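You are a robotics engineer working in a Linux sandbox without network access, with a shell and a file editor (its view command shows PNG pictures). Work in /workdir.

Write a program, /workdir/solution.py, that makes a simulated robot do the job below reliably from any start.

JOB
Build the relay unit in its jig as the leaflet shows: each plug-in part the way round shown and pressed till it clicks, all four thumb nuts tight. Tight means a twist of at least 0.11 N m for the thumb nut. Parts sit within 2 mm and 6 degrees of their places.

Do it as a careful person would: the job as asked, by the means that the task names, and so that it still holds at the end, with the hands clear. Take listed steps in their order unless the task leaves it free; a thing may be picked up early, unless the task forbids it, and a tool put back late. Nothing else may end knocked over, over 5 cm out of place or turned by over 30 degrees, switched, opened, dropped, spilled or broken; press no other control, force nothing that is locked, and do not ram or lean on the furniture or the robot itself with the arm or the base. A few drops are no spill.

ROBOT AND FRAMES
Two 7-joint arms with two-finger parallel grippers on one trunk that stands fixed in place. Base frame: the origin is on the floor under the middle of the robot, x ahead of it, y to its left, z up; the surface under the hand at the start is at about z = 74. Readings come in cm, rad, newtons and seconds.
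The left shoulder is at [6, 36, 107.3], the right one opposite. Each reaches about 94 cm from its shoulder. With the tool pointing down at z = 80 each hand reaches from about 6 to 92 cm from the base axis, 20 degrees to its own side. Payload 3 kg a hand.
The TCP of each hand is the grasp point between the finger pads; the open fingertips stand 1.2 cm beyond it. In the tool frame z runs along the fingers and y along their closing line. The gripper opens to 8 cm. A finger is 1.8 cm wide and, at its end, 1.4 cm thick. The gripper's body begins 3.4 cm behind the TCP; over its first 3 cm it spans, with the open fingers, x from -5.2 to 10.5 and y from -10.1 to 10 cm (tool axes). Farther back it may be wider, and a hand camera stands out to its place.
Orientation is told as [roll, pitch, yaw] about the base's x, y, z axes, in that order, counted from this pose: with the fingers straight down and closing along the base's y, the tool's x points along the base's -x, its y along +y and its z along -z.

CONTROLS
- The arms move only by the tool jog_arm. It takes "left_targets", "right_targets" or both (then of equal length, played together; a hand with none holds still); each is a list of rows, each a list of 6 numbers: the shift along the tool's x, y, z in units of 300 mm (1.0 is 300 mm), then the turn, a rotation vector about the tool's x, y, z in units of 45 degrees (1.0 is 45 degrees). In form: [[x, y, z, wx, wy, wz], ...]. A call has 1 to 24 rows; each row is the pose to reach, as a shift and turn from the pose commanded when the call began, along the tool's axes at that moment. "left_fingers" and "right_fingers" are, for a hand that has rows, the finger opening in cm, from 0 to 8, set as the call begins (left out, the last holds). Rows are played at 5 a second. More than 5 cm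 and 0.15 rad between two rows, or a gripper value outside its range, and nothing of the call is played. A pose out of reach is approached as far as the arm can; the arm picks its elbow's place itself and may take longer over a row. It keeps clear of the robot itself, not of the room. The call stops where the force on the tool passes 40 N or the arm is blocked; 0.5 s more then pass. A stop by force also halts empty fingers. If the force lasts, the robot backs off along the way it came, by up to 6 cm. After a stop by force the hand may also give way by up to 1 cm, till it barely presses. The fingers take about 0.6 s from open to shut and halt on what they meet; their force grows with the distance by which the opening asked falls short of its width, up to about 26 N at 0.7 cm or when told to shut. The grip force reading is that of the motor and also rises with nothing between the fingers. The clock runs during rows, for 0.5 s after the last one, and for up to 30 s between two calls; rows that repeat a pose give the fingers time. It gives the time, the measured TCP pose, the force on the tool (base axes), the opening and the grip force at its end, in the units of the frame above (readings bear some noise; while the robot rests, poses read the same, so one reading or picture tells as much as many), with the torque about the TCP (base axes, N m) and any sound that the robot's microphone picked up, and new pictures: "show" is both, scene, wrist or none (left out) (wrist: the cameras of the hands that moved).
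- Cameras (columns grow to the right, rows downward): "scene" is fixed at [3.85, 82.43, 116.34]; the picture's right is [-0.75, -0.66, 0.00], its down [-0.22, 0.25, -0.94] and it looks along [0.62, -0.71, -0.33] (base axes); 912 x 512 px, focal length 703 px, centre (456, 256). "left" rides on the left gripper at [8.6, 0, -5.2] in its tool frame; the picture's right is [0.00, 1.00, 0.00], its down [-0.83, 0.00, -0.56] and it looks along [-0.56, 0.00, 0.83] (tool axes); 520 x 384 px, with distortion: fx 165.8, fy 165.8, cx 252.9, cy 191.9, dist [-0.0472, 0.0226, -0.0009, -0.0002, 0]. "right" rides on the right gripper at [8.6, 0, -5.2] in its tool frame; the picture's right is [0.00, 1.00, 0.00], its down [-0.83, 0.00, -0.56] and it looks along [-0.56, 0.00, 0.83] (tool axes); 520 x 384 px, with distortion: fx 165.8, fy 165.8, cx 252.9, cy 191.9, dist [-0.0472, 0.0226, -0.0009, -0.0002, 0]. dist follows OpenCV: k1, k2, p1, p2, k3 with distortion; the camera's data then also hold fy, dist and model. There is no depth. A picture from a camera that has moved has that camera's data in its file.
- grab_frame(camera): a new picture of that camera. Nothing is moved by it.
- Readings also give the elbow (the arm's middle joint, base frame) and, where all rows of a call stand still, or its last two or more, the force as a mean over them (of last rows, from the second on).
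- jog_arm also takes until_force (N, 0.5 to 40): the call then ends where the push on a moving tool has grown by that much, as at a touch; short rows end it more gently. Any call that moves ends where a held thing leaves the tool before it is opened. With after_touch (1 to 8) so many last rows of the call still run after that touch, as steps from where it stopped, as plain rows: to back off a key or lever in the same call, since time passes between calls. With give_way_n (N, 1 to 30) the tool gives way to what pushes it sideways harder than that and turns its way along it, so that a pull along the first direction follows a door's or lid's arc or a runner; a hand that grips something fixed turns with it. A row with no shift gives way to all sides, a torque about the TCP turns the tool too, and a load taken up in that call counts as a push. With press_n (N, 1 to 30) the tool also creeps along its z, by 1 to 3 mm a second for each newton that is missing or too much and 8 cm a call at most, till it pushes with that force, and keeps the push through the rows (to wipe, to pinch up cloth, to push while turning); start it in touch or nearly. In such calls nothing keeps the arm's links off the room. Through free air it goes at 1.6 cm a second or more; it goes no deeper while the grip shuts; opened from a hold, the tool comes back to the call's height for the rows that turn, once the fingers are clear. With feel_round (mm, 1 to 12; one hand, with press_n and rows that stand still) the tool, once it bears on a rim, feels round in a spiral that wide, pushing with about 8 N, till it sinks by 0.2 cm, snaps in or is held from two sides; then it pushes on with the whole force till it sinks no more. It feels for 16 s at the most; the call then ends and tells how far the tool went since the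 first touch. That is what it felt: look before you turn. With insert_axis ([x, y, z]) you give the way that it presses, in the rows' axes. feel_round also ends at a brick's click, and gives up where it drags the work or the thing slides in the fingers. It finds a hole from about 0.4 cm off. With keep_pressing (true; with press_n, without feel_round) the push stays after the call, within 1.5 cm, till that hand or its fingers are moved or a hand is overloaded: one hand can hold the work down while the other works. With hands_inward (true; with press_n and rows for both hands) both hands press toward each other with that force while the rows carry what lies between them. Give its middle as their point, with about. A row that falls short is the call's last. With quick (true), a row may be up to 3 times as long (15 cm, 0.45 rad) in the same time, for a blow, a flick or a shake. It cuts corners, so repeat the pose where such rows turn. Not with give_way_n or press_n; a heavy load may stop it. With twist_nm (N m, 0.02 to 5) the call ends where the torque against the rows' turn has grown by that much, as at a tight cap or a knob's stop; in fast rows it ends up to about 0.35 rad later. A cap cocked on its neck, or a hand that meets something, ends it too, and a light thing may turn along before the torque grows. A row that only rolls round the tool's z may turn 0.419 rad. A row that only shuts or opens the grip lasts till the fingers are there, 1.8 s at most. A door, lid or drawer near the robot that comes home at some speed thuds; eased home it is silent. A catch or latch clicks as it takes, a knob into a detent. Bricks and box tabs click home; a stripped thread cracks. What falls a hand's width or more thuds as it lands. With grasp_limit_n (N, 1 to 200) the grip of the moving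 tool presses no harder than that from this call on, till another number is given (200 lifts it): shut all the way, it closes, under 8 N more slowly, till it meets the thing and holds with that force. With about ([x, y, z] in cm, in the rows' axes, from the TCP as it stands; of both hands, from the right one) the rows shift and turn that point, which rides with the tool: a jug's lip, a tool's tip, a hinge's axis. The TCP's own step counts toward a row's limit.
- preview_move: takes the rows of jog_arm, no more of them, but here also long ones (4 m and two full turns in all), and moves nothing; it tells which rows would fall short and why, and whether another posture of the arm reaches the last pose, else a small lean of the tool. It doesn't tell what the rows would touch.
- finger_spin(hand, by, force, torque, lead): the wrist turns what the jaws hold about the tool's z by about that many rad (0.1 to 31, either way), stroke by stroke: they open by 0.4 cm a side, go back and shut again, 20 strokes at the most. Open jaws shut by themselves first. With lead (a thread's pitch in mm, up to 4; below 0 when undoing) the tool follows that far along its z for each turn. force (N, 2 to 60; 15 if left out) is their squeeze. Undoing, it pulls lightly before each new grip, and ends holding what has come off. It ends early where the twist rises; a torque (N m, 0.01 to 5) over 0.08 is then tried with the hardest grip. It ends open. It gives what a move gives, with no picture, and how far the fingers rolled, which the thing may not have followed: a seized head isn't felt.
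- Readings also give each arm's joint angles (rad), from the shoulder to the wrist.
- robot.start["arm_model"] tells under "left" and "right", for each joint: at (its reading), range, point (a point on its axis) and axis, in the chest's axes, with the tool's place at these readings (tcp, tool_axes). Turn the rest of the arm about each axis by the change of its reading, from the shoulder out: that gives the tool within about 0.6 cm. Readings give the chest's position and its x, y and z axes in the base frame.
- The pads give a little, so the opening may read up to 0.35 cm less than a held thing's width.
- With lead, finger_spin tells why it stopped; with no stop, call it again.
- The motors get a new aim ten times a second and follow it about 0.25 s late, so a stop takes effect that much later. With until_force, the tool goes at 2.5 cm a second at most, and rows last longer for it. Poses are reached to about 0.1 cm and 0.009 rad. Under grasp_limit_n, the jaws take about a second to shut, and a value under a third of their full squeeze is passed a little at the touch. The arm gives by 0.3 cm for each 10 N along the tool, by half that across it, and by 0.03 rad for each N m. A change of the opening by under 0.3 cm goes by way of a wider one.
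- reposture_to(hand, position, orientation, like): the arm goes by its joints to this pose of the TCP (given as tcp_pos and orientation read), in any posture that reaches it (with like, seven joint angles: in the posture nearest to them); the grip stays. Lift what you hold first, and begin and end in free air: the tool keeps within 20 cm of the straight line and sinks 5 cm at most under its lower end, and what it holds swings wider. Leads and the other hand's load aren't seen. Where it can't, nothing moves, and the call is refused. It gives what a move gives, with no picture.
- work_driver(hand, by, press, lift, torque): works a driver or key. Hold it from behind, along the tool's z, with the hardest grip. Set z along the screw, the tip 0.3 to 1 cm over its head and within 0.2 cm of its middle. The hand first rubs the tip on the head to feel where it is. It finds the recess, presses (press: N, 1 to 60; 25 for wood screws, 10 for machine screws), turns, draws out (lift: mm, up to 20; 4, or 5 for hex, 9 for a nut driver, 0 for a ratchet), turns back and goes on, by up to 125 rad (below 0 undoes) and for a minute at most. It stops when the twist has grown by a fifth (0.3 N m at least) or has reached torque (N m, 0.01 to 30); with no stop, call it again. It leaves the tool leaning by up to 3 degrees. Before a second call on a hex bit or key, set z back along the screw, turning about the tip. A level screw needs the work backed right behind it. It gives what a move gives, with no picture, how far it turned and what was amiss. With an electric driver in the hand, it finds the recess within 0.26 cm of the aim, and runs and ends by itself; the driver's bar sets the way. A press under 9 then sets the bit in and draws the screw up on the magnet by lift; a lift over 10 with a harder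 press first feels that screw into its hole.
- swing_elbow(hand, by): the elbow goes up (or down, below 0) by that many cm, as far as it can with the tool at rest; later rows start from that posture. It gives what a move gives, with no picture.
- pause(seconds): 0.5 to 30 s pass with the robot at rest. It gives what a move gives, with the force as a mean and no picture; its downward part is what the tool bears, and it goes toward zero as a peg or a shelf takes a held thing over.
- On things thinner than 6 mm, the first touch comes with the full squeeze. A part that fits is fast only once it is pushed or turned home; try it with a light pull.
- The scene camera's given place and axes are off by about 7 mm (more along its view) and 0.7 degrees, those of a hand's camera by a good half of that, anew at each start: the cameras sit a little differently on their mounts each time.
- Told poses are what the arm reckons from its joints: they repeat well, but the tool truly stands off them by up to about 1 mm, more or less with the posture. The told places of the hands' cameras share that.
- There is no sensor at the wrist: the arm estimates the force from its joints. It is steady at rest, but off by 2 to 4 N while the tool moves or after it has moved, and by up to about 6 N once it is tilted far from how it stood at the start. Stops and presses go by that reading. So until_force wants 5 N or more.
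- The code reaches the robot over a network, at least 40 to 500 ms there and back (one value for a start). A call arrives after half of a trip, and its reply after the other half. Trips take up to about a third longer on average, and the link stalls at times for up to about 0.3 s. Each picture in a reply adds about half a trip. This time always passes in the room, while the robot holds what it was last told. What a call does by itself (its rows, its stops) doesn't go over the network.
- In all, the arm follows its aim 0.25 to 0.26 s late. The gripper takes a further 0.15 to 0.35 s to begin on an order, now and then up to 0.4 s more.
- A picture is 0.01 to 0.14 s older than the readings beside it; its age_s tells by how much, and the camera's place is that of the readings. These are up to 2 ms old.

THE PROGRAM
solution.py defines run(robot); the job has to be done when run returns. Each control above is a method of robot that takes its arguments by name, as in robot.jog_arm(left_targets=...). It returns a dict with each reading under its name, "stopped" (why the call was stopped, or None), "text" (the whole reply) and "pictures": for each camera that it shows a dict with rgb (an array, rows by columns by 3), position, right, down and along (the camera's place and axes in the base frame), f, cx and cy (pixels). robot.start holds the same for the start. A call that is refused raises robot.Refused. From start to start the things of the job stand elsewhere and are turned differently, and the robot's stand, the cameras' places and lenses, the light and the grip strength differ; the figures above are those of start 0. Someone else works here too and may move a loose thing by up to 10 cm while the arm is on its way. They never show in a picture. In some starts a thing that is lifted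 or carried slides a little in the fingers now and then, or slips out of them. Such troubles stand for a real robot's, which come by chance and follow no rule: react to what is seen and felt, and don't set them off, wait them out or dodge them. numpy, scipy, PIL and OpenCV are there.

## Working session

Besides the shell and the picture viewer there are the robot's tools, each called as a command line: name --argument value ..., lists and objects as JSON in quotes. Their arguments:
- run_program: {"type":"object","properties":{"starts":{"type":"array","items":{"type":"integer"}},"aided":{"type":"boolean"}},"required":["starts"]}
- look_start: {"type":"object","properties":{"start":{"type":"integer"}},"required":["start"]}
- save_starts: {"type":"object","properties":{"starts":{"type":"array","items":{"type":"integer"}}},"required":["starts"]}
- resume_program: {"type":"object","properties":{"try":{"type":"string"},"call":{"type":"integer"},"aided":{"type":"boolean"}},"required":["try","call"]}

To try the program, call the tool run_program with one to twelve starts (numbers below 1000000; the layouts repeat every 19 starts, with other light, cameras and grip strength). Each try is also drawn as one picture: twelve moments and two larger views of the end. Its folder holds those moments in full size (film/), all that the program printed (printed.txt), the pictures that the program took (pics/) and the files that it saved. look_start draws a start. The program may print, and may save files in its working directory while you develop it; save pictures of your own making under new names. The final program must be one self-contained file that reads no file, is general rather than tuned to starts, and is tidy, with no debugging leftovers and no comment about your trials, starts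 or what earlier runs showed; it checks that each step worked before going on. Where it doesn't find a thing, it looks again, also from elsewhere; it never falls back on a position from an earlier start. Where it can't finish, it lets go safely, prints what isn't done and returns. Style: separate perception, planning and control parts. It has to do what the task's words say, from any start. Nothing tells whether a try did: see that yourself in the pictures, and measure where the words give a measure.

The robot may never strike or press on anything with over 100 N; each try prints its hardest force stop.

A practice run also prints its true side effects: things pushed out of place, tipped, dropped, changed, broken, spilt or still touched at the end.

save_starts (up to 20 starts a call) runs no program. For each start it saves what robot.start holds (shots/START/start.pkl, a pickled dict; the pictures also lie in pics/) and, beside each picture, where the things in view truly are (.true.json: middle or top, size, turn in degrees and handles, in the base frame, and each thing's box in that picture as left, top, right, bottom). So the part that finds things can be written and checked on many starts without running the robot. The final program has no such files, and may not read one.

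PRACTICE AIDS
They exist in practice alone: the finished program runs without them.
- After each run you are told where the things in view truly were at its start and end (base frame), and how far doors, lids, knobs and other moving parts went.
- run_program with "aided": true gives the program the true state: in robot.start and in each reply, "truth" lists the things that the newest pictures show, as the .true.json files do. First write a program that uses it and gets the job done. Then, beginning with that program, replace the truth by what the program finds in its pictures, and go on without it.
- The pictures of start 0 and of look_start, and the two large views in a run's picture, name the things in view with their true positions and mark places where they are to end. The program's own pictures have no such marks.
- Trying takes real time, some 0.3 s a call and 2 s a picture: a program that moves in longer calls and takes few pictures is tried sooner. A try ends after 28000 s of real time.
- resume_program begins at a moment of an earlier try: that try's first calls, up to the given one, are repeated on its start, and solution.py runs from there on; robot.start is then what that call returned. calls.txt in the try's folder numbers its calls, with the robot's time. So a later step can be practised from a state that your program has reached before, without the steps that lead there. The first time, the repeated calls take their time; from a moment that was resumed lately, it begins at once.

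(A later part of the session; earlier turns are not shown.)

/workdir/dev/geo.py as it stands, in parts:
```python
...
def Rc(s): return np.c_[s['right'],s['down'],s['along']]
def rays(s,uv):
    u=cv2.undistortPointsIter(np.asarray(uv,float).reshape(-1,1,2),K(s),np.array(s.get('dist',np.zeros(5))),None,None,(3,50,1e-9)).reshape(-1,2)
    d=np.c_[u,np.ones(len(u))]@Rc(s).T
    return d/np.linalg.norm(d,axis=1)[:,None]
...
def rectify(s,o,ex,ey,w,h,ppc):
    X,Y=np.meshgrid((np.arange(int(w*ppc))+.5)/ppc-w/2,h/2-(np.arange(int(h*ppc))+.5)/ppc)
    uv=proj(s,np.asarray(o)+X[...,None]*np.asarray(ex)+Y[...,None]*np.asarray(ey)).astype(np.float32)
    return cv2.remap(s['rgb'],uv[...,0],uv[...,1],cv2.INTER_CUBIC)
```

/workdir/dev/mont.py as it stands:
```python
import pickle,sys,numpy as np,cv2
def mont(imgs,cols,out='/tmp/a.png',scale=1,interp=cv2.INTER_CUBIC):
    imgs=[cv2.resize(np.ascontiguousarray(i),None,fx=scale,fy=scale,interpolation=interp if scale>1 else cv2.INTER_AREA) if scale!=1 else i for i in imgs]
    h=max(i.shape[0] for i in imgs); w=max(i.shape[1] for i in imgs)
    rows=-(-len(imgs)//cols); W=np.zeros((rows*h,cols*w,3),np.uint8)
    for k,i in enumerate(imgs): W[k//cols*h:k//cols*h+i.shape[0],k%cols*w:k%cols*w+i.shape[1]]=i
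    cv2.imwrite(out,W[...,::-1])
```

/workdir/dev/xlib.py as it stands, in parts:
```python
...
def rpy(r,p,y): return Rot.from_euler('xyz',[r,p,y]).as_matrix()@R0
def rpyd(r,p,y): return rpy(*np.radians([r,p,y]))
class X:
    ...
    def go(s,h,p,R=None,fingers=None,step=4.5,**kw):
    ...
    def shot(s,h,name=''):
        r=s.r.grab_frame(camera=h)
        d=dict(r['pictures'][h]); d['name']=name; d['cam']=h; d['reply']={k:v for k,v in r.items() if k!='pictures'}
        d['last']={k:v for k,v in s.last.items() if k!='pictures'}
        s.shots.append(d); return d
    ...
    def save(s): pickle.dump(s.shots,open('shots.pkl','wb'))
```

View /tmp/a.png

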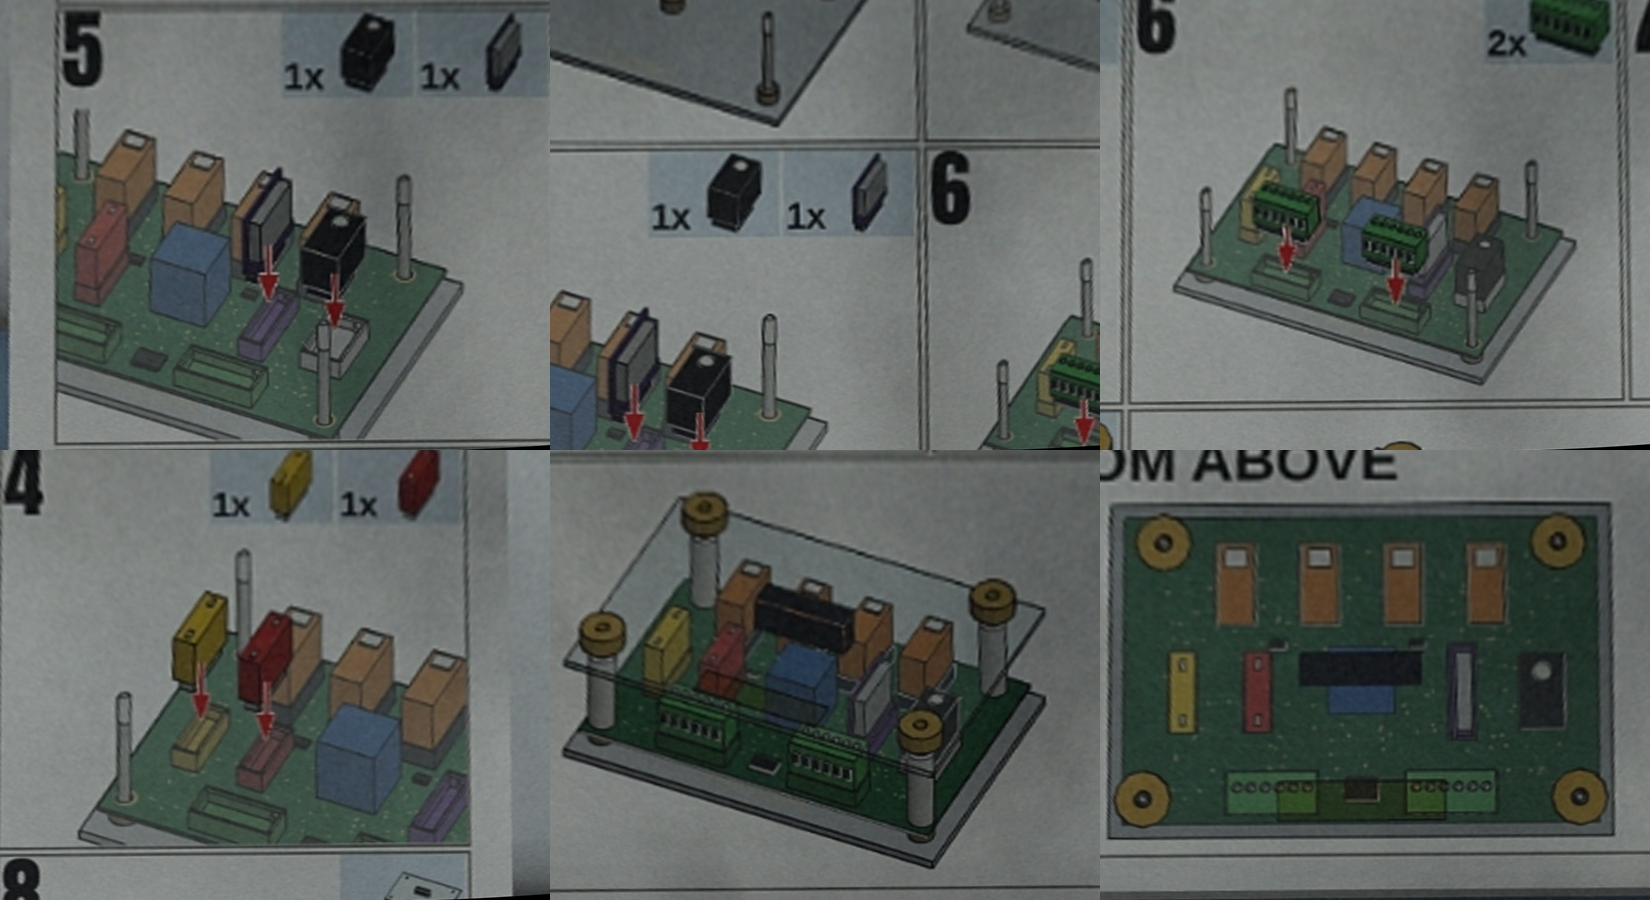

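View /tmp/b.png

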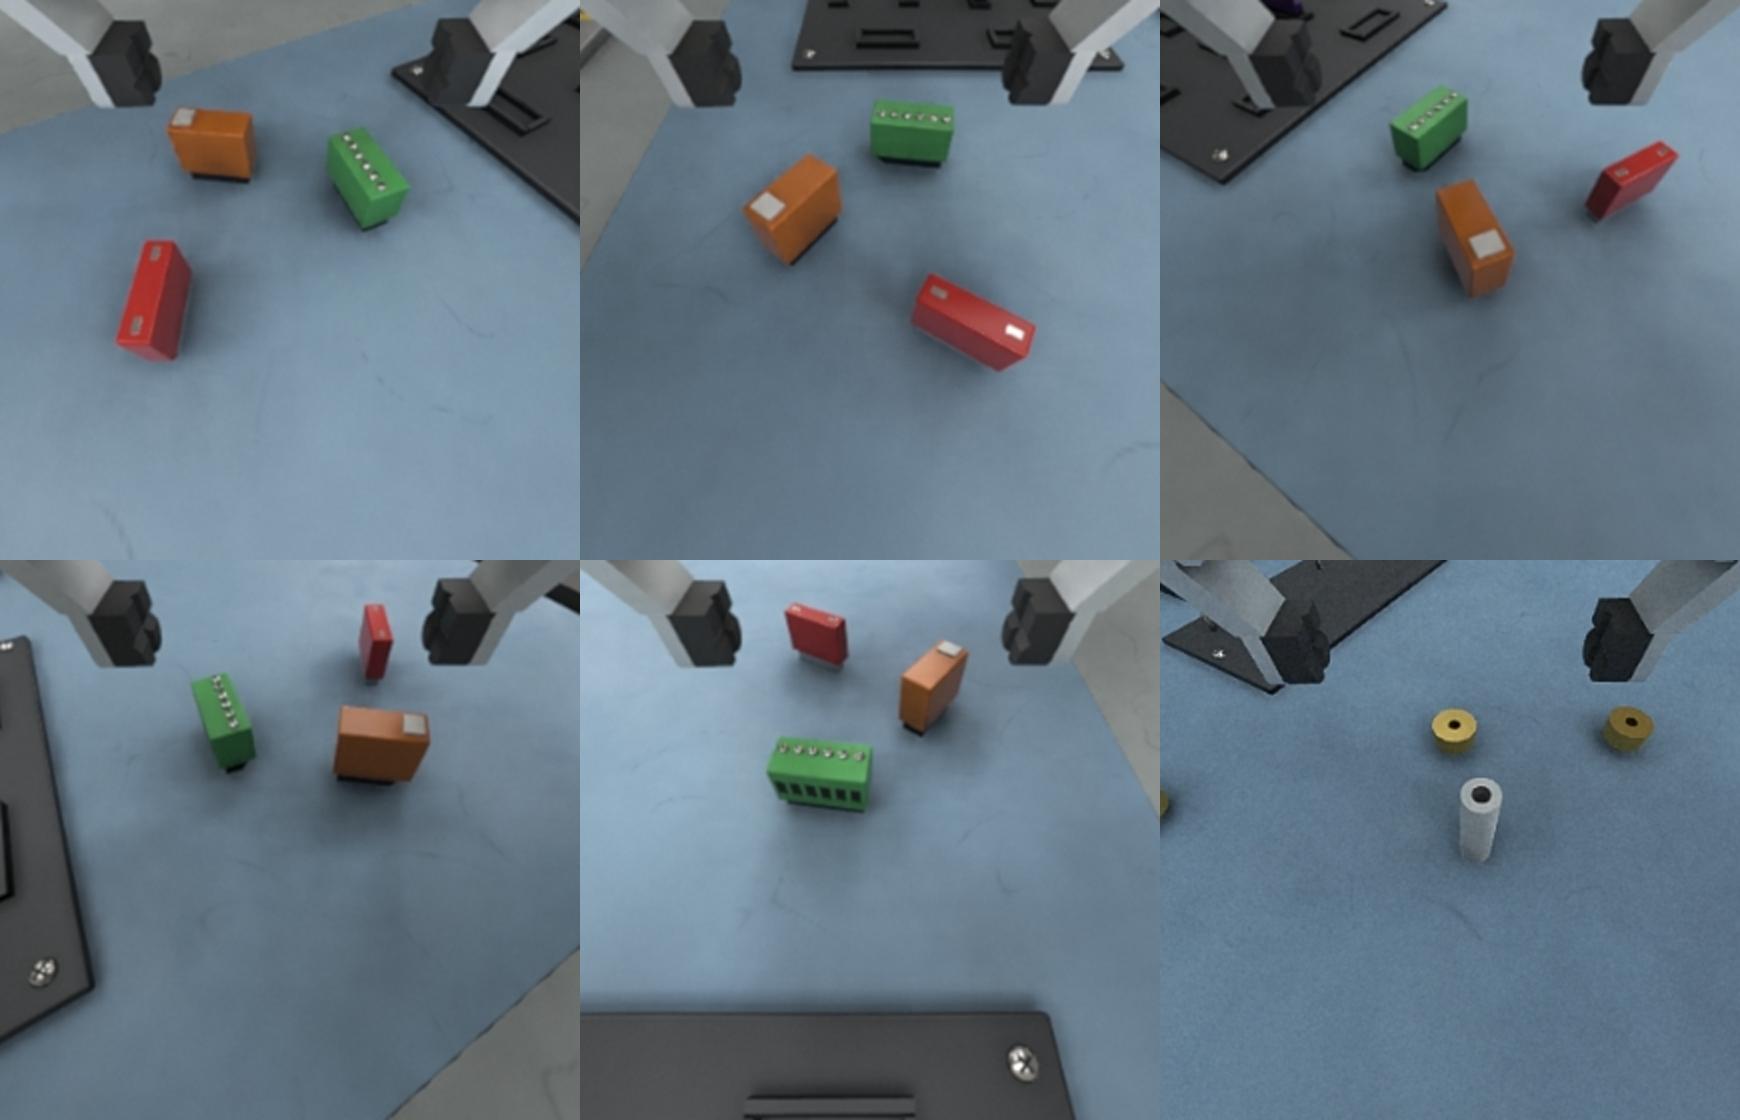

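View /tmp/c.png

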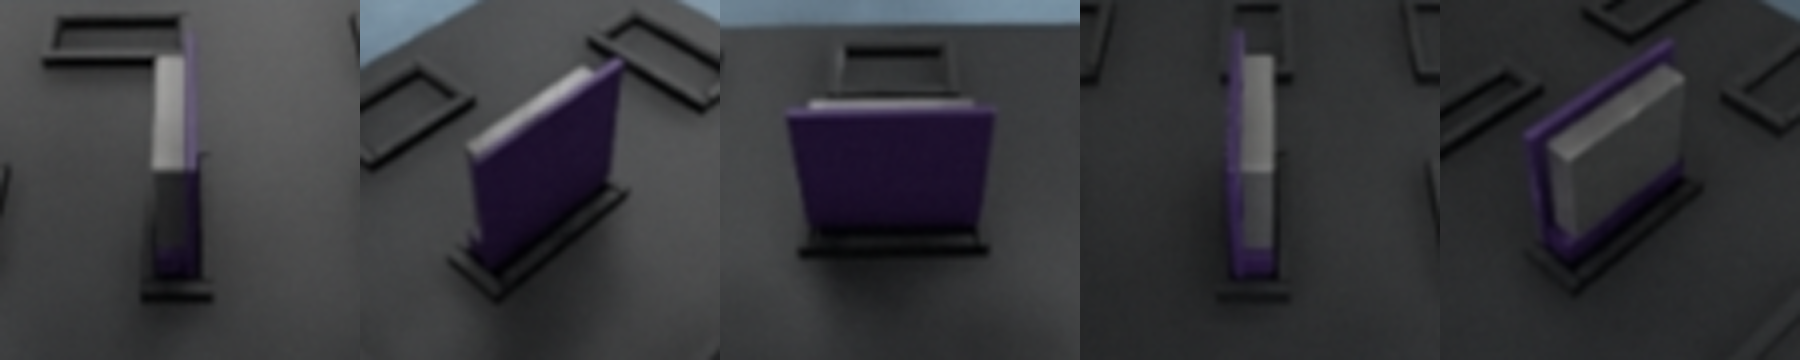

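```bash
cd /workdir && python3 -c "
import sys; sys.path.insert(0,'dev')
from geo import *
S=pickle.load(open('runs/004_start1/shots.pkl','rb'))
g=lambda n:[s['rgb'][50:300,90:420][::-1,::-1] for s in S if s['name']==n]
mont([g('board')[1],g('jig')[2],g('cover')[1],g('board')[4],g('jig')[0],g('cover')[3]],3,'/tmp/b.png',1.8)
"
```

```text
(no output)
```

View /tmp/b.png

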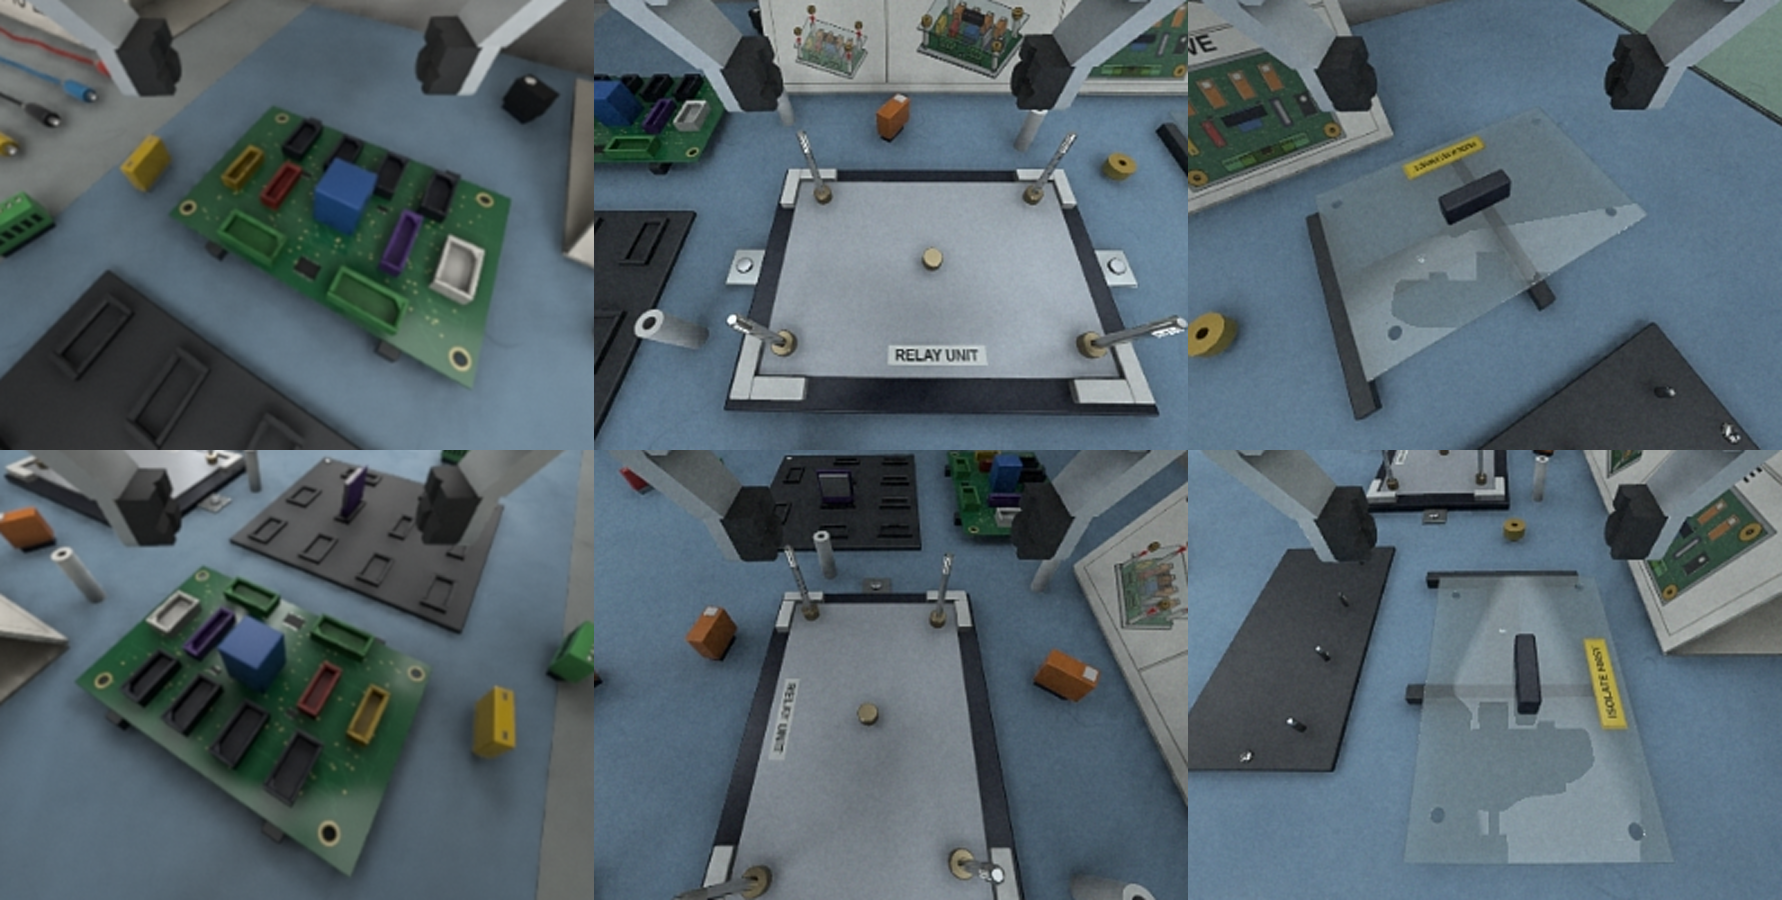

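```bash
cd /workdir && cat > dev/ba.py <<'EOF'
from geo import *
from xlib import rpy
def feats(s):
    g=cv2.cvtColor(s['rgb'],cv2.COLOR_RGB2GRAY)
    m=np.full(g.shape,255,np.uint8); m[290:]=0; m[225:,:200]=0; m[225:,305:]=0
    sf=cv2.SIFT_create(contrastThreshold=0.02,enable_precise_upscale=True)
    k,d=sf.detectAndCompute(g,m)
    return np.array([p.pt for p in k]),d,np.array([p.size for p in k])
def pairs(S):
    F=[feats(s) for s in S]; out=[]
    for i in range(len(S)):
        for j in range(i):
            if np.linalg.norm(S[i]['position']-S[j]['position'])<2: continue
            M=[m for m,n in cv2.BFMatcher().knnMatch(F[i][1],F[j][1],k=2) if m.distance<.75*n.distance and F[i][2][m.queryIdx]<7]
            for m in M: out.append((i,j,*F[i][0][m.queryIdx],*F[j][0][m.trainIdx]))
    return np.unique(np.array(out),axis=0)
def corrected(s,q):
    s=dict(s); R=Rc(s); s['position']=s['position']+R@q[:3]; R=R@Rot.from_rotvec(q[3:6]).as_matrix()
    s['right'],s['down'],s['along']=R.T
    if len(q)>6: s['f']=s['f']+q[6]; s['fy']=s['fy']+q[6]; s['cx']=s['cx']+q[7]; s['cy']=s['cy']+q[8]
    if len(q)>9: s['dist']=s['dist']+np.r_[q[9:11],0,0,0]
    return s
def resid(q,S,M):
    C=[corrected(s,q) for s in S]; I=M[:,0].astype(int); J=M[:,1].astype(int)
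    c0=dict(C[0]); c0['right'],c0['down'],c0['along']=np.eye(3)
    Rs=np.array([Rc(c) for c in C]); P=np.array([c['position'] for c in C])
    a=np.einsum('nij,nj->ni',Rs[I],rays(c0,M[:,2:4])); b=np.einsum('nij,nj->ni',Rs[J],rays(c0,M[:,4:6]))
    t=P[J]-P[I]
    e=np.einsum('ni,ni->n',np.cross(a,b),t)
    return 166*e/np.sqrt((np.cross(t,a)**2).sum(1)+(np.cross(t,b)**2).sum(1))
def calib(S,n=6,M=None,v=True):
    M=pairs(S) if M is None else M; q=np.zeros(n)
    for gate,sc in ((8,2),(3,.5),(1,.25)):
        k=abs(resid(q,S,M))<gate
        r=least_squares(resid,q,args=(S,M[k]),loss='cauchy',f_scale=sc,x_scale=[1,1,1,.05,.05,.05,10,10,10,.1,.1][:n]); q=r.x
    sd=1.48*np.median(abs(r.fun))
    if v: print(k.sum(),'sd %.3f'%sd,np.r_[q[:3],np.degrees(q[3:6]),q[6:]],'+-',np.sqrt(np.diag(np.linalg.inv(r.jac.T@r.jac)))*sd)
    return q
if __name__=='__main__':
    A=pickle.load(open('runs/004_start1/shots.pkl','rb'))+pickle.load(open('runs/003_start1/shots.pkl','rb'))
    for h in ('left','right'):
        S=[s for s in A if s['cam']==h]; M=pairs(S)
        for n in (6,9,11): calib(S,n,M)
        T=np.array([np.r_[rpy(*s['last'][h+'_orientation']).T@(s['position']-s['last'][h+'_tcp_pos']),rpy(*s['last'][h+'_orientation']).T@s['along']] for s in S]); print(T.mean(0),T.std(0))
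EOF
PYTHONPATH=dev python3 dev/ba.py; python3 -c "
import sys; sys.path.insert(0,'dev')
from geo import *
from xlib import rpy
T=[]
for i in range(19):
    s=pickle.load(open(f'shots/{i}/start.pkl','rb'))
    for h in ('left','right'):
        R=rpy(*s[h+'_orientation']); p=s['pictures'][h]; T.append(np.r_[R.T@(p['position']-s[h+'_tcp_pos']),R.T@p['along']])
np.set_printoptions(precision=4); print(np.mean(T,0),np.std(T,0))
mont([pickle.load(open(f'shots/{i}/start.pkl','rb'))['pictures'][h]['rgb'][60:330,60:460] for i in range(2,10) for h in ('left','right')],4)"
```

```text
[ 8.6456 -0.0159 -5.1732 -0.5621  0.      0.8271] [0.0599 0.0643 0.0352 0.0008 0.0011 0.0006]Traceback (most recent call last):
  File "/workdir/dev/ba.py", line 1, in <module>
    from geo import *
  File "/workdir/dev/geo.py", line 1, in <module>
    import numpy as np, cv2, pickle, sys
ModuleNotFoundError: No module named 'cv2'
```

View /tmp/a.png

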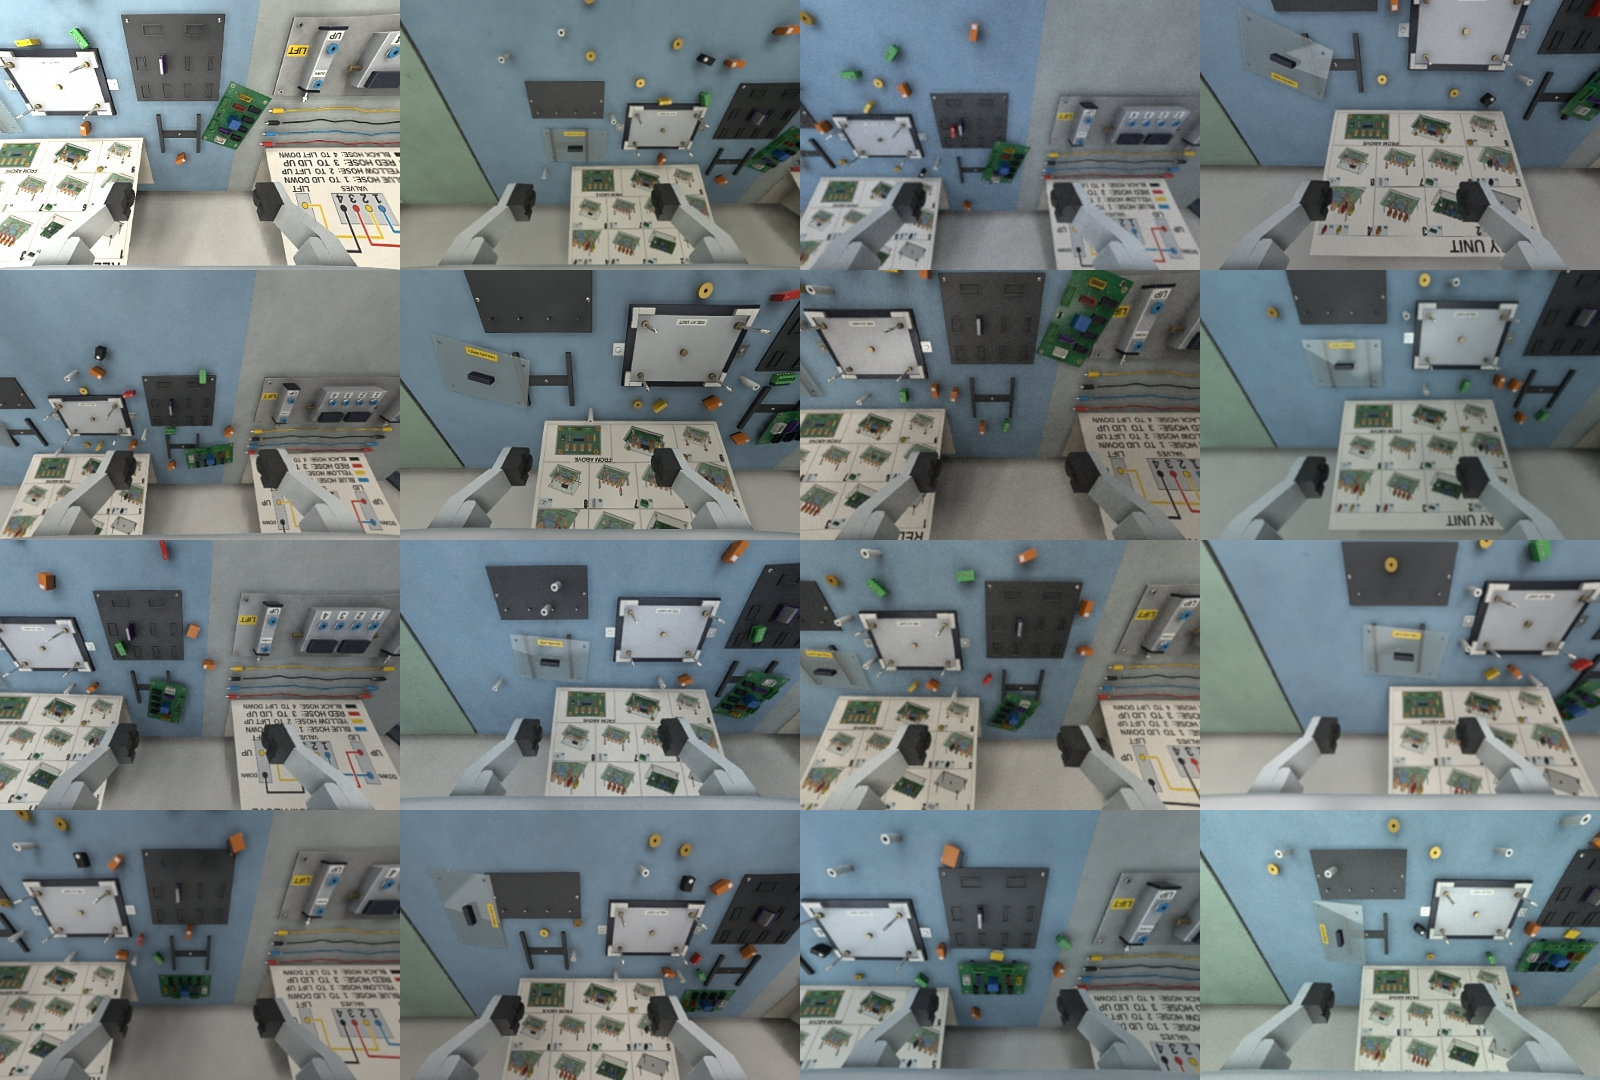

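```bash
cd /workdir && time python3 dev/ba.py; python3 -c "
import sys; sys.path.insert(0,'dev')
from geo import *
from xlib import rpy
np.set_printoptions(precision=4)
for h in ('left','right'):
  T=[]
  for i in range(19):
        s=pickle.load(open(f'shots/{i}/start.pkl','rb'))
        R=rpy(*s[h+'_orientation']); p=s['pictures'][h]; T.append(np.r_[R.T@(p['position']-s[h+'_tcp_pos']),R.T@p['along'],R.T@p['right']])
  print(np.mean(T,0),np.std(T,0))
"; python3 -c "
import pkgutil; print([m.name for m in pkgutil.iter_modules() if 'site' in str(m.module_finder.path) or 'opt' in str(m.module_finder.path)])"
```

```text
118 sd 0.311 [-0.04  -5.789  8.521 -0.563  0.443 -0.09 ] +- [0.019 1.521 2.226 0.001 0.001 0.001]
122 sd 0.292 [-0.051 -6.339  9.32  -0.556  0.237 -0.115  1.613 -0.832  0.793] +- [0.02  1.624 2.377 0.004 0.002 0.001 0.563 0.352 0.927]
120 sd 0.404 [ 0.041 -4.299  6.367 -0.176 -0.357 -0.358 -0.284 -1.378  0.376  0.042 -0.018] +- [0.029 1.893 2.768 0.005 0.004 0.002 0.93  0.632 1.378 0.012 0.004]
[ 8.629 -0.007 -5.199 -0.562 -0.     0.827] [0.023 0.034 0.03  0.001 0.002 0.001]
4100 sd 0.238 [-0.006  0.359  0.062  0.034  0.613  0.18 ] +- [0.006 0.008 0.004 0.    0.    0.   ]
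4097 sd 0.231 [-0.022  0.318  0.075  0.195  0.569  0.175  0.065 -0.335 -0.752] +- [0.006 0.01  0.009 0.    0.    0.    0.106 0.061 0.108]
4098 sd 0.232 [-0.021  0.316  0.07   0.197  0.564  0.175  0.176 -0.351 -0.76  -0.001  0.001] +- [0.006 0.011 0.01  0.    0.    0.    0.123 0.062 0.11  0.001 0.   ]
[ 8.577 -0.023 -5.127 -0.562  0.     0.827] [0.057 0.067 0.032 0.001 0.002 0.001]
[ 8.6332 -0.0063 -5.2012 -0.5622  0.0001  0.827  -0.0001  1.     -0.0002] [0.026  0.0289 0.0178 0.0009 0.0012 0.0006 0.0012 0.     0.001 ]
[ 8.658  -0.0254 -5.1451 -0.562  -0.0001  0.8271  0.0001  1.      0.0002] [0.0787 0.0851 0.0244 0.0008 0.001  0.0005 0.0012 0.     0.0008]
['cv2', 'robot_link', 'OpenGL', 'PIL', 'absl', 'etils', 'fsspec', 'glfw', 'importlib_resources', 'mujoco', 'numpy', 'scipy', 'typing_extensions', 'zipp']
real	0m6.549s
user	0m9.562s
sys	0m0.364s
```

```bash
cd /workdir && python3 -c "
import sys; sys.path.insert(0,'dev')
from geo import *
from xlib import rpy
A=pickle.load(open('runs/004_start1/shots.pkl','rb'))
st=pickle.load(open('shots/1/start.pkl','rb'))
def fk(m,q):
    R=np.eye(3); p=np.zeros(3)
    for a,pt,q0,qi in zip(m['axis'],m['point'],m['at'],q):
        r=Rot.from_rotvec(np.array(a)/np.linalg.norm(a)*(qi-q0)).as_matrix(); p=p+R@(pt-r@pt); R=R@r
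    return R@np.array(m['tool_axes']).T,p+R@m['tcp']+[0,0,107.3]
M=np.array([[0,1,0],[-.8271,0,-.5621],[-.5621,0,.8271]]).T
for s in A[::2]:
    h=s['cam']; R=Rc(s)@M.T; l=s['last']; p=s['position']-R@[8.63,0,-5.2]
    Rf,pf=fk(st['arm_model'][h],l[h+'_joint angles'])
    print(h[0],s['name'][:5],p,'tcp-cam',l[h+'_tcp_pos']-p,'fk-cam',pf-p,Rot.from_matrix(rpy(*l[h+'_orientation'])@R.T).as_rotvec(),Rot.from_matrix(Rf@R.T).as_rotvec())
for i in range(8):
  s=pickle.load(open(f'shots/{i}/start.pkl','rb')); o=[]
  for h in ('left','right'):
    c=s['pictures'][h]; R=Rc(c)@M.T; p=c['position']-R@[8.63,0,-5.2]
    o+=[s[h+'_tcp_pos']-p,np.array(s['arm_model'][h]['tcp'])+[0,0,107.3]-p]
  print(*o)
"
```

```text
r leaf- [85.318 -2.308 93.72 ] tcp-cam [-0.088  0.018  0.06 ] fk-cam [-0.116  0.07   0.039] [-0.001  0.    -0.   ] [-0.001  0.001  0.001]
r leaf- [ 84.707 -13.169  93.185] tcp-cam [-0.107  0.119  0.065] fk-cam [-0.121  0.07   0.04 ] [ 0.008 -0.001  0.   ] [ 0.008  0.001 -0.002]
r leaf1 [ 80.733 -17.499  86.101] tcp-cam [-0.073 -0.091  0.009] fk-cam [-0.126 -0.046 -0.089] [-0.    -0.    -0.001] [-0.002  0.003 -0.   ]
r cover [ 66.154 -41.504  85.908] tcp-cam [-0.104  0.044  0.032] fk-cam [-0.116 -0.014  0.028] [ 0.     0.001 -0.003] [ 0.     0.002 -0.004]
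r cover [ 66.152 -41.435  85.99 ] tcp-cam [-0.112  0.015  0.05 ] fk-cam [-0.08  -0.035  0.032] [-0.001 -0.001 -0.001] [-0.    -0.    -0.002]
r jig [62.077 -9.029 86.866] tcp-cam [-0.087 -0.001  0.034] fk-cam [-0.185  0.091 -0.073] [-0.003  0.002 -0.003] [-0.004  0.003 -0.001]
r jig [62.06  -8.963 86.917] tcp-cam [-0.09   0.003  0.033] fk-cam [-0.084  0.067  0.035] [-0.     0.002 -0.003] [-0.     0.001 -0.003]
r jig [62.152 -8.965 86.967] tcp-cam [-0.112  0.005  0.043] fk-cam [-0.15   0.093  0.08 ] [-0.     0.001  0.002] [0.001 0.001 0.004]
r space [ 36.12  -28.044  81.011] tcp-cam [-0.11   0.034  0.039] fk-cam [-0.123  0.01   0.019] [0.    0.002 0.004] [-0.     0.001  0.003]
r space [ 36.154 -28.083  80.911] tcp-cam [-0.144  0.053  0.049] fk-cam [-0.176  0.011  0.019] [-0.001  0.001  0.003] [-0.001  0.002  0.001]
l parts [38.512 19.989 80.   ] tcp-cam [-0.002  0.001  0.02 ] fk-cam [ 0.016 -0.034  0.038] [0.    0.    0.001] [-0.001 -0.001 -0.001]
l parts [38.488 20.038 79.953] tcp-cam [ 0.002 -0.008  0.007] fk-cam [-0.082 -0.007 -0.017] [-0.001  0.001  0.001] [ 0.001  0.001 -0.001]
l logic [55.871 12.772 80.528] tcp-cam [-0.011 -0.052 -0.038] fk-cam [-0.019 -0.094 -0.017] [ 0.001  0.005 -0.001] [ 0.001  0.004 -0.   ]
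l logic [55.746 12.607 80.483] tcp-cam [-0.006 -0.007  0.007] fk-cam [-0.027  0.044 -0.004] [0.001 0.001 0.003] [-0.     0.001  0.003]
l logic [55.798 12.655 80.55 ] tcp-cam [-0.028 -0.005 -0.03 ] fk-cam [-0.074  0.022 -0.041] [-0.001  0.001  0.004] [-0.     0.002  0.003]
l board [72.003 16.998 84.995] tcp-cam [-0.003 -0.018 -0.015] fk-cam [0.04  0.045 0.041] [-0.     0.     0.001] [-0.001 -0.001  0.002]
l board [72.015 17.032 85.013] tcp-cam [ 0.015 -0.012 -0.013] fk-cam [-0.007 -0.049  0.008] [-0.001  0.     0.   ] [-0. -0.  0.]
[0.024 0.004 0.034] [0.024 0.014 0.034] [0.068 0.075 0.065] [0.078 0.085 0.065]
[-0.014 -0.031 -0.025] [-0.014 -0.041 -0.015] [-0.083  0.025  0.047] [-0.093  0.005  0.047]
[-0.005  0.048  0.018] [-0.005  0.028  0.008] [0.079 0.043 0.079] [0.079 0.023 0.089]
[-0.008  0.035  0.008] [-0.008  0.045 -0.002] [0.14  0.085 0.068] [0.13  0.085 0.078]
[-0.031  0.035 -0.031] [-0.031  0.025 -0.031] [0.082 0.096 0.018] [0.072 0.096 0.008]
[0.054 0.024 0.006] [ 0.084 -0.016 -0.004] [ 0.078 -0.124  0.043] [ 0.058 -0.144  0.053]
[-0.019  0.037  0.003] [ 0.011  0.007 -0.007] [0.041 0.091 0.033] [0.041 0.061 0.043]
[ 0.038  0.043 -0.003] [ 0.028  0.043 -0.003] [ 0.055 -0.084  0.111] [ 0.045 -0.094  0.141]
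```

```bash
cd /workdir && cat dev/xlib.py > solution.py; cat >> solution.py <<'EOF'
def run(robot):
    x=X(robot)
    def look(h,t,R,d,name):
        cam=np.array([8.6,0,-5.2]); al=np.array([-.45,0,.89])
        x.go(h,np.array(t)-R@(cam+al*d),R); x.last=robot.pause(seconds=.7); x.shot(h,name)
    def sweep(h,sg):
        x.go(h,[60,10,95],rpyd(0,0,0))
        for yaw,pit,d in ((0,0,17),(0,25,15),(60*sg,0,17),(120*sg,15,17),(-50*sg,10,17),(0,-25,18)):
            look(h,[73.8,15,75.5],rpyd(0,pit,yaw),d,'board')
        x.go(h,[60,0,95],rpyd(0,0,0))
        for yaw,pit,d in ((0,0,20),(0,25,17),(60*sg,0,20),(120*sg,10,20),(-50*sg,10,20),(0,-25,25)):
            look(h,[60,-9,75.5],rpyd(0,pit,yaw),d,'jig')
        x.go(h,[55,0,95],rpyd(0,0,0))
    x.go('left',[40,50,100])
    sweep('right',1)
    x.go('right',[60,-40,95],rpyd(0,0,0))
    for yaw,pit,d in ((0,0,17),(0,25,15),(70,0,17),(130,15,17),(-60,0,17),(0,-25,18)):
        look('right',[68,-41.4,75.5],rpyd(0,pit,yaw),d,'cover')
    x.go('right',[40,-50,100],rpyd(0,0,0))
    sweep('left',-1)
    x.go('left',[50,-20,90],rpyd(0,0,0)); x.go('right',[20,-60,130],rpyd(0,0,-60))
    for yaw in (-15,-105):
        x.go('left',[48,-22,90],rpyd(0,0,yaw),fingers=8 if yaw>-50 else 3); x.last=robot.pause(seconds=.7); x.shot('scene','hand')
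    x.save()
EOF
```

```text
(no output)
```

run_program --starts '[1]' --aided true

```text
start 1: the program ran to its end; ended at 147 s after 107 calls; force stops 0; side effects: none; picture: runs/005_start1/film.png
truly, at the start (base frame, cm): main board middle [73.8, 15.0, 76.5], turned -90.0 degrees; long spacer middle [74.0, 0.9, 76.0], turned -76.0 degrees; long spacer middle [56.1, 2.4, 76.0], turned 71.0 degrees; long spacer middle [33.7, -25.4, 76.0], turned -97.0 degrees; long spacer middle [70.9, -19.2, 76.0], turned -19.0 degrees; guard cover middle [68.0, -41.4, 76.0], turned 90.0 degrees; plug-in relay middle [40.3, -8.8, 75.5], turned 138.0 degrees; plug-in relay middle [49.2, -5.2, 75.5], turned -10.0 degrees; plug-in relay middle [36.4, 22.4, 75.5], turned 52.0 degrees; plug-in relay middle [72.5, -8.6, 75.5], turned -124.0 degrees; red fuse middle [32.6, 17.3, 75.3], turned 150.0 degrees; yellow fuse middle [70.3, 26.9, 75.3], turned -80.0 degrees; logic card middle [55.8, 12.6, 76.2], turned -90.0 degrees; power converter middle [89.4, 6.9, 75.3], turned -38.0 degrees; terminal plug middle [40.6, 18.3, 75.2], turned 82.0 degrees; terminal plug middle [63.2, 30.6, 75.2], turned -13.0 degrees
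truly, at the end (base frame, cm): main board middle [73.8, 15.0, 76.5], turned -90.0 degrees; long spacer middle [74.0, 0.9, 76.0], turned -76.0 degrees; long spacer middle [56.1, 2.4, 76.0], turned 71.0 degrees; long spacer middle [33.7, -25.4, 76.0], turned -97.0 degrees; long spacer middle [70.9, -19.2, 76.0], turned -19.0 degrees; guard cover middle [68.0, -41.4, 76.0], turned 90.0 degrees; plug-in relay middle [40.3, -8.8, 75.5], turned 138.0 degrees; plug-in relay middle [49.2, -5.2, 75.5], turned -10.0 degrees; plug-in relay middle [72.5, -8.6, 75.5], turned -124.0 degrees; yellow fuse middle [70.3, 26.9, 75.3], turned -80.0 degrees; logic card middle [55.8, 12.6, 76.2], turned -90.0 degrees; power converter middle [89.4, 6.9, 75.3], turned -38.0 degrees; terminal plug middle [63.2, 30.6, 75.2], turned -13.0 degrees; thumb nut middle [68.1, -25.8, 74.6], turned -55.0 degrees; thumb nut middle [46.4, -19.8, 74.6], turned -173.0 degrees; thumb nut middle [30.2, -33.7, 74.6], turned -16.0 degrees
```

```bash
cd /workdir && cat > /tmp/t.py <<'EOF'
import sys; sys.path.insert(0,'/workdir/dev')
from ba import *
A=pickle.load(open('runs/005_start1/shots.pkl','rb'))
print([t for t in A[-1]['reply']['truth'] if 'nut' in t['name']][:1])
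B=pickle.load(open('runs/004_start1/shots.pkl','rb'))
for s in A+B: s['cx']-=.5; s['cy']-=.5
C=[]
for h in ('left','right'):
    S=[s for s in A if s['cam']==h]
    for n in ('board','jig'): calib([s for s in S if s['name']==n])
    calib(S,9)
    q=calib(S); C+=[corrected(s,q) for s in S]+[dict(corrected(s,q),name='o'+s['name']) for s in B if s['cam']==h]
pickle.dump(C,open('/tmp/c1.pkl','wb'))
mont([s['rgb'][0:400,150:750] for s in A[-2:]],2,scale=1.5)
EOF
python3 /tmp/t.py
```

```text
[{'name': 'thumb nut', 'centre': [68.1, -25.8, 74.6], 'size': [2.0, 2.0, 1.3], 'yaw': -55.0, 'tilt': 0, 'foot_top_z': [74.0, 75.3]}]
166 sd 0.298 [-0.088 -0.184  0.672 -0.138  0.207  0.026] +- [0.047 0.057 0.231 0.003 0.003 0.003]
201 sd 0.200 [-0.111 -0.129  0.224 -0.098  0.266  0.156] +- [0.022 0.026 0.082 0.001 0.001 0.002]
430 sd 0.232 [-0.155 -0.164  0.221 -0.277  0.341  0.065  1.289 -0.199  0.244] +- [0.019 0.021 0.062 0.002 0.001 0.001 0.498 0.195 0.395]
433 sd 0.230 [-0.122 -0.144  0.354 -0.102  0.313  0.057] +- [0.015 0.018 0.037 0.001 0.001 0.001]
49 sd 0.172 [ 0.395  0.085 -0.671  1.02  -0.057  0.202] +- [0.72  0.564 0.304 0.033 0.006 0.002]
152 sd 0.190 [0.043 0.338 0.175 0.244 0.288 0.386] +- [0.018 0.036 0.097 0.002 0.001 0.002]
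420 sd 0.274 [-0.106  0.157 -0.034  0.106  0.617  0.248  1.444 -0.357 -1.269] +- [0.019 0.028 0.047 0.002 0.001 0.001 0.359 0.226 0.502]
414 sd 0.223 [-0.029  0.265  0.129  0.045  0.518  0.231] +- [0.011 0.015 0.029 0.001 0.001 0.   ]
```

View /tmp/a.png

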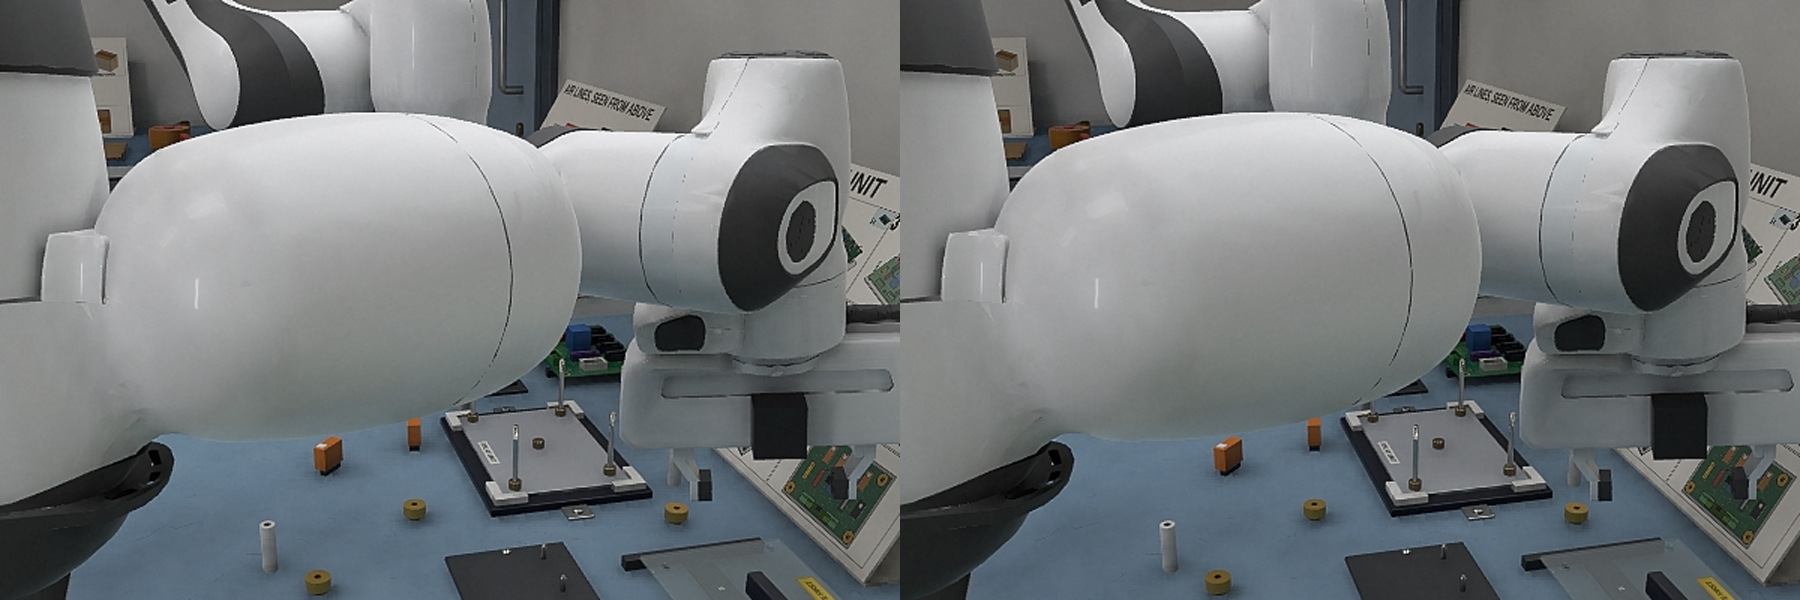

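```bash
cd /workdir && cat > /tmp/t.py <<'EOF'
import sys; sys.path.insert(0,'/workdir/dev')
from ba import *
C=pickle.load(open('/tmp/c1.pkl','rb'))
def grid(im,w,h,ppc):
    im=im.copy()
    for x in range(-int(w/2),int(w/2)+1):
        for y in range(-int(h/2),int(h/2)+1):
            cv2.drawMarker(im,(int((x+w/2)*ppc),int((h/2-y)*ppc)),(255,0,255) if x%5 or y%5 else (255,255,0),cv2.MARKER_CROSS,4 if x or y else 14)
    return im
def avg(n,o,ex,ey,w,h,ppc=45):
    return grid(np.median([rectify(s,o,ex,ey,w,h,ppc) for s in C if s['name'] in n],0).astype(np.uint8),w,h,ppc)
ex,ey=np.array([0,-1,0]),np.array([1,0,0])
mont([avg(['board'],[73.8,15,75.16],ex,ey,20,13),avg(['board'],[73.8,15,75.9],ex,ey,20,13),avg(['jig'],[60,-10,75.2],ex,ey,22.5,14.6,40),avg(['cover','ocover'],[68,-41.4,75.3],-ex,-ey,20,13)],2)
EOF
python3 /tmp/t.py
```

```text
(no output)
```

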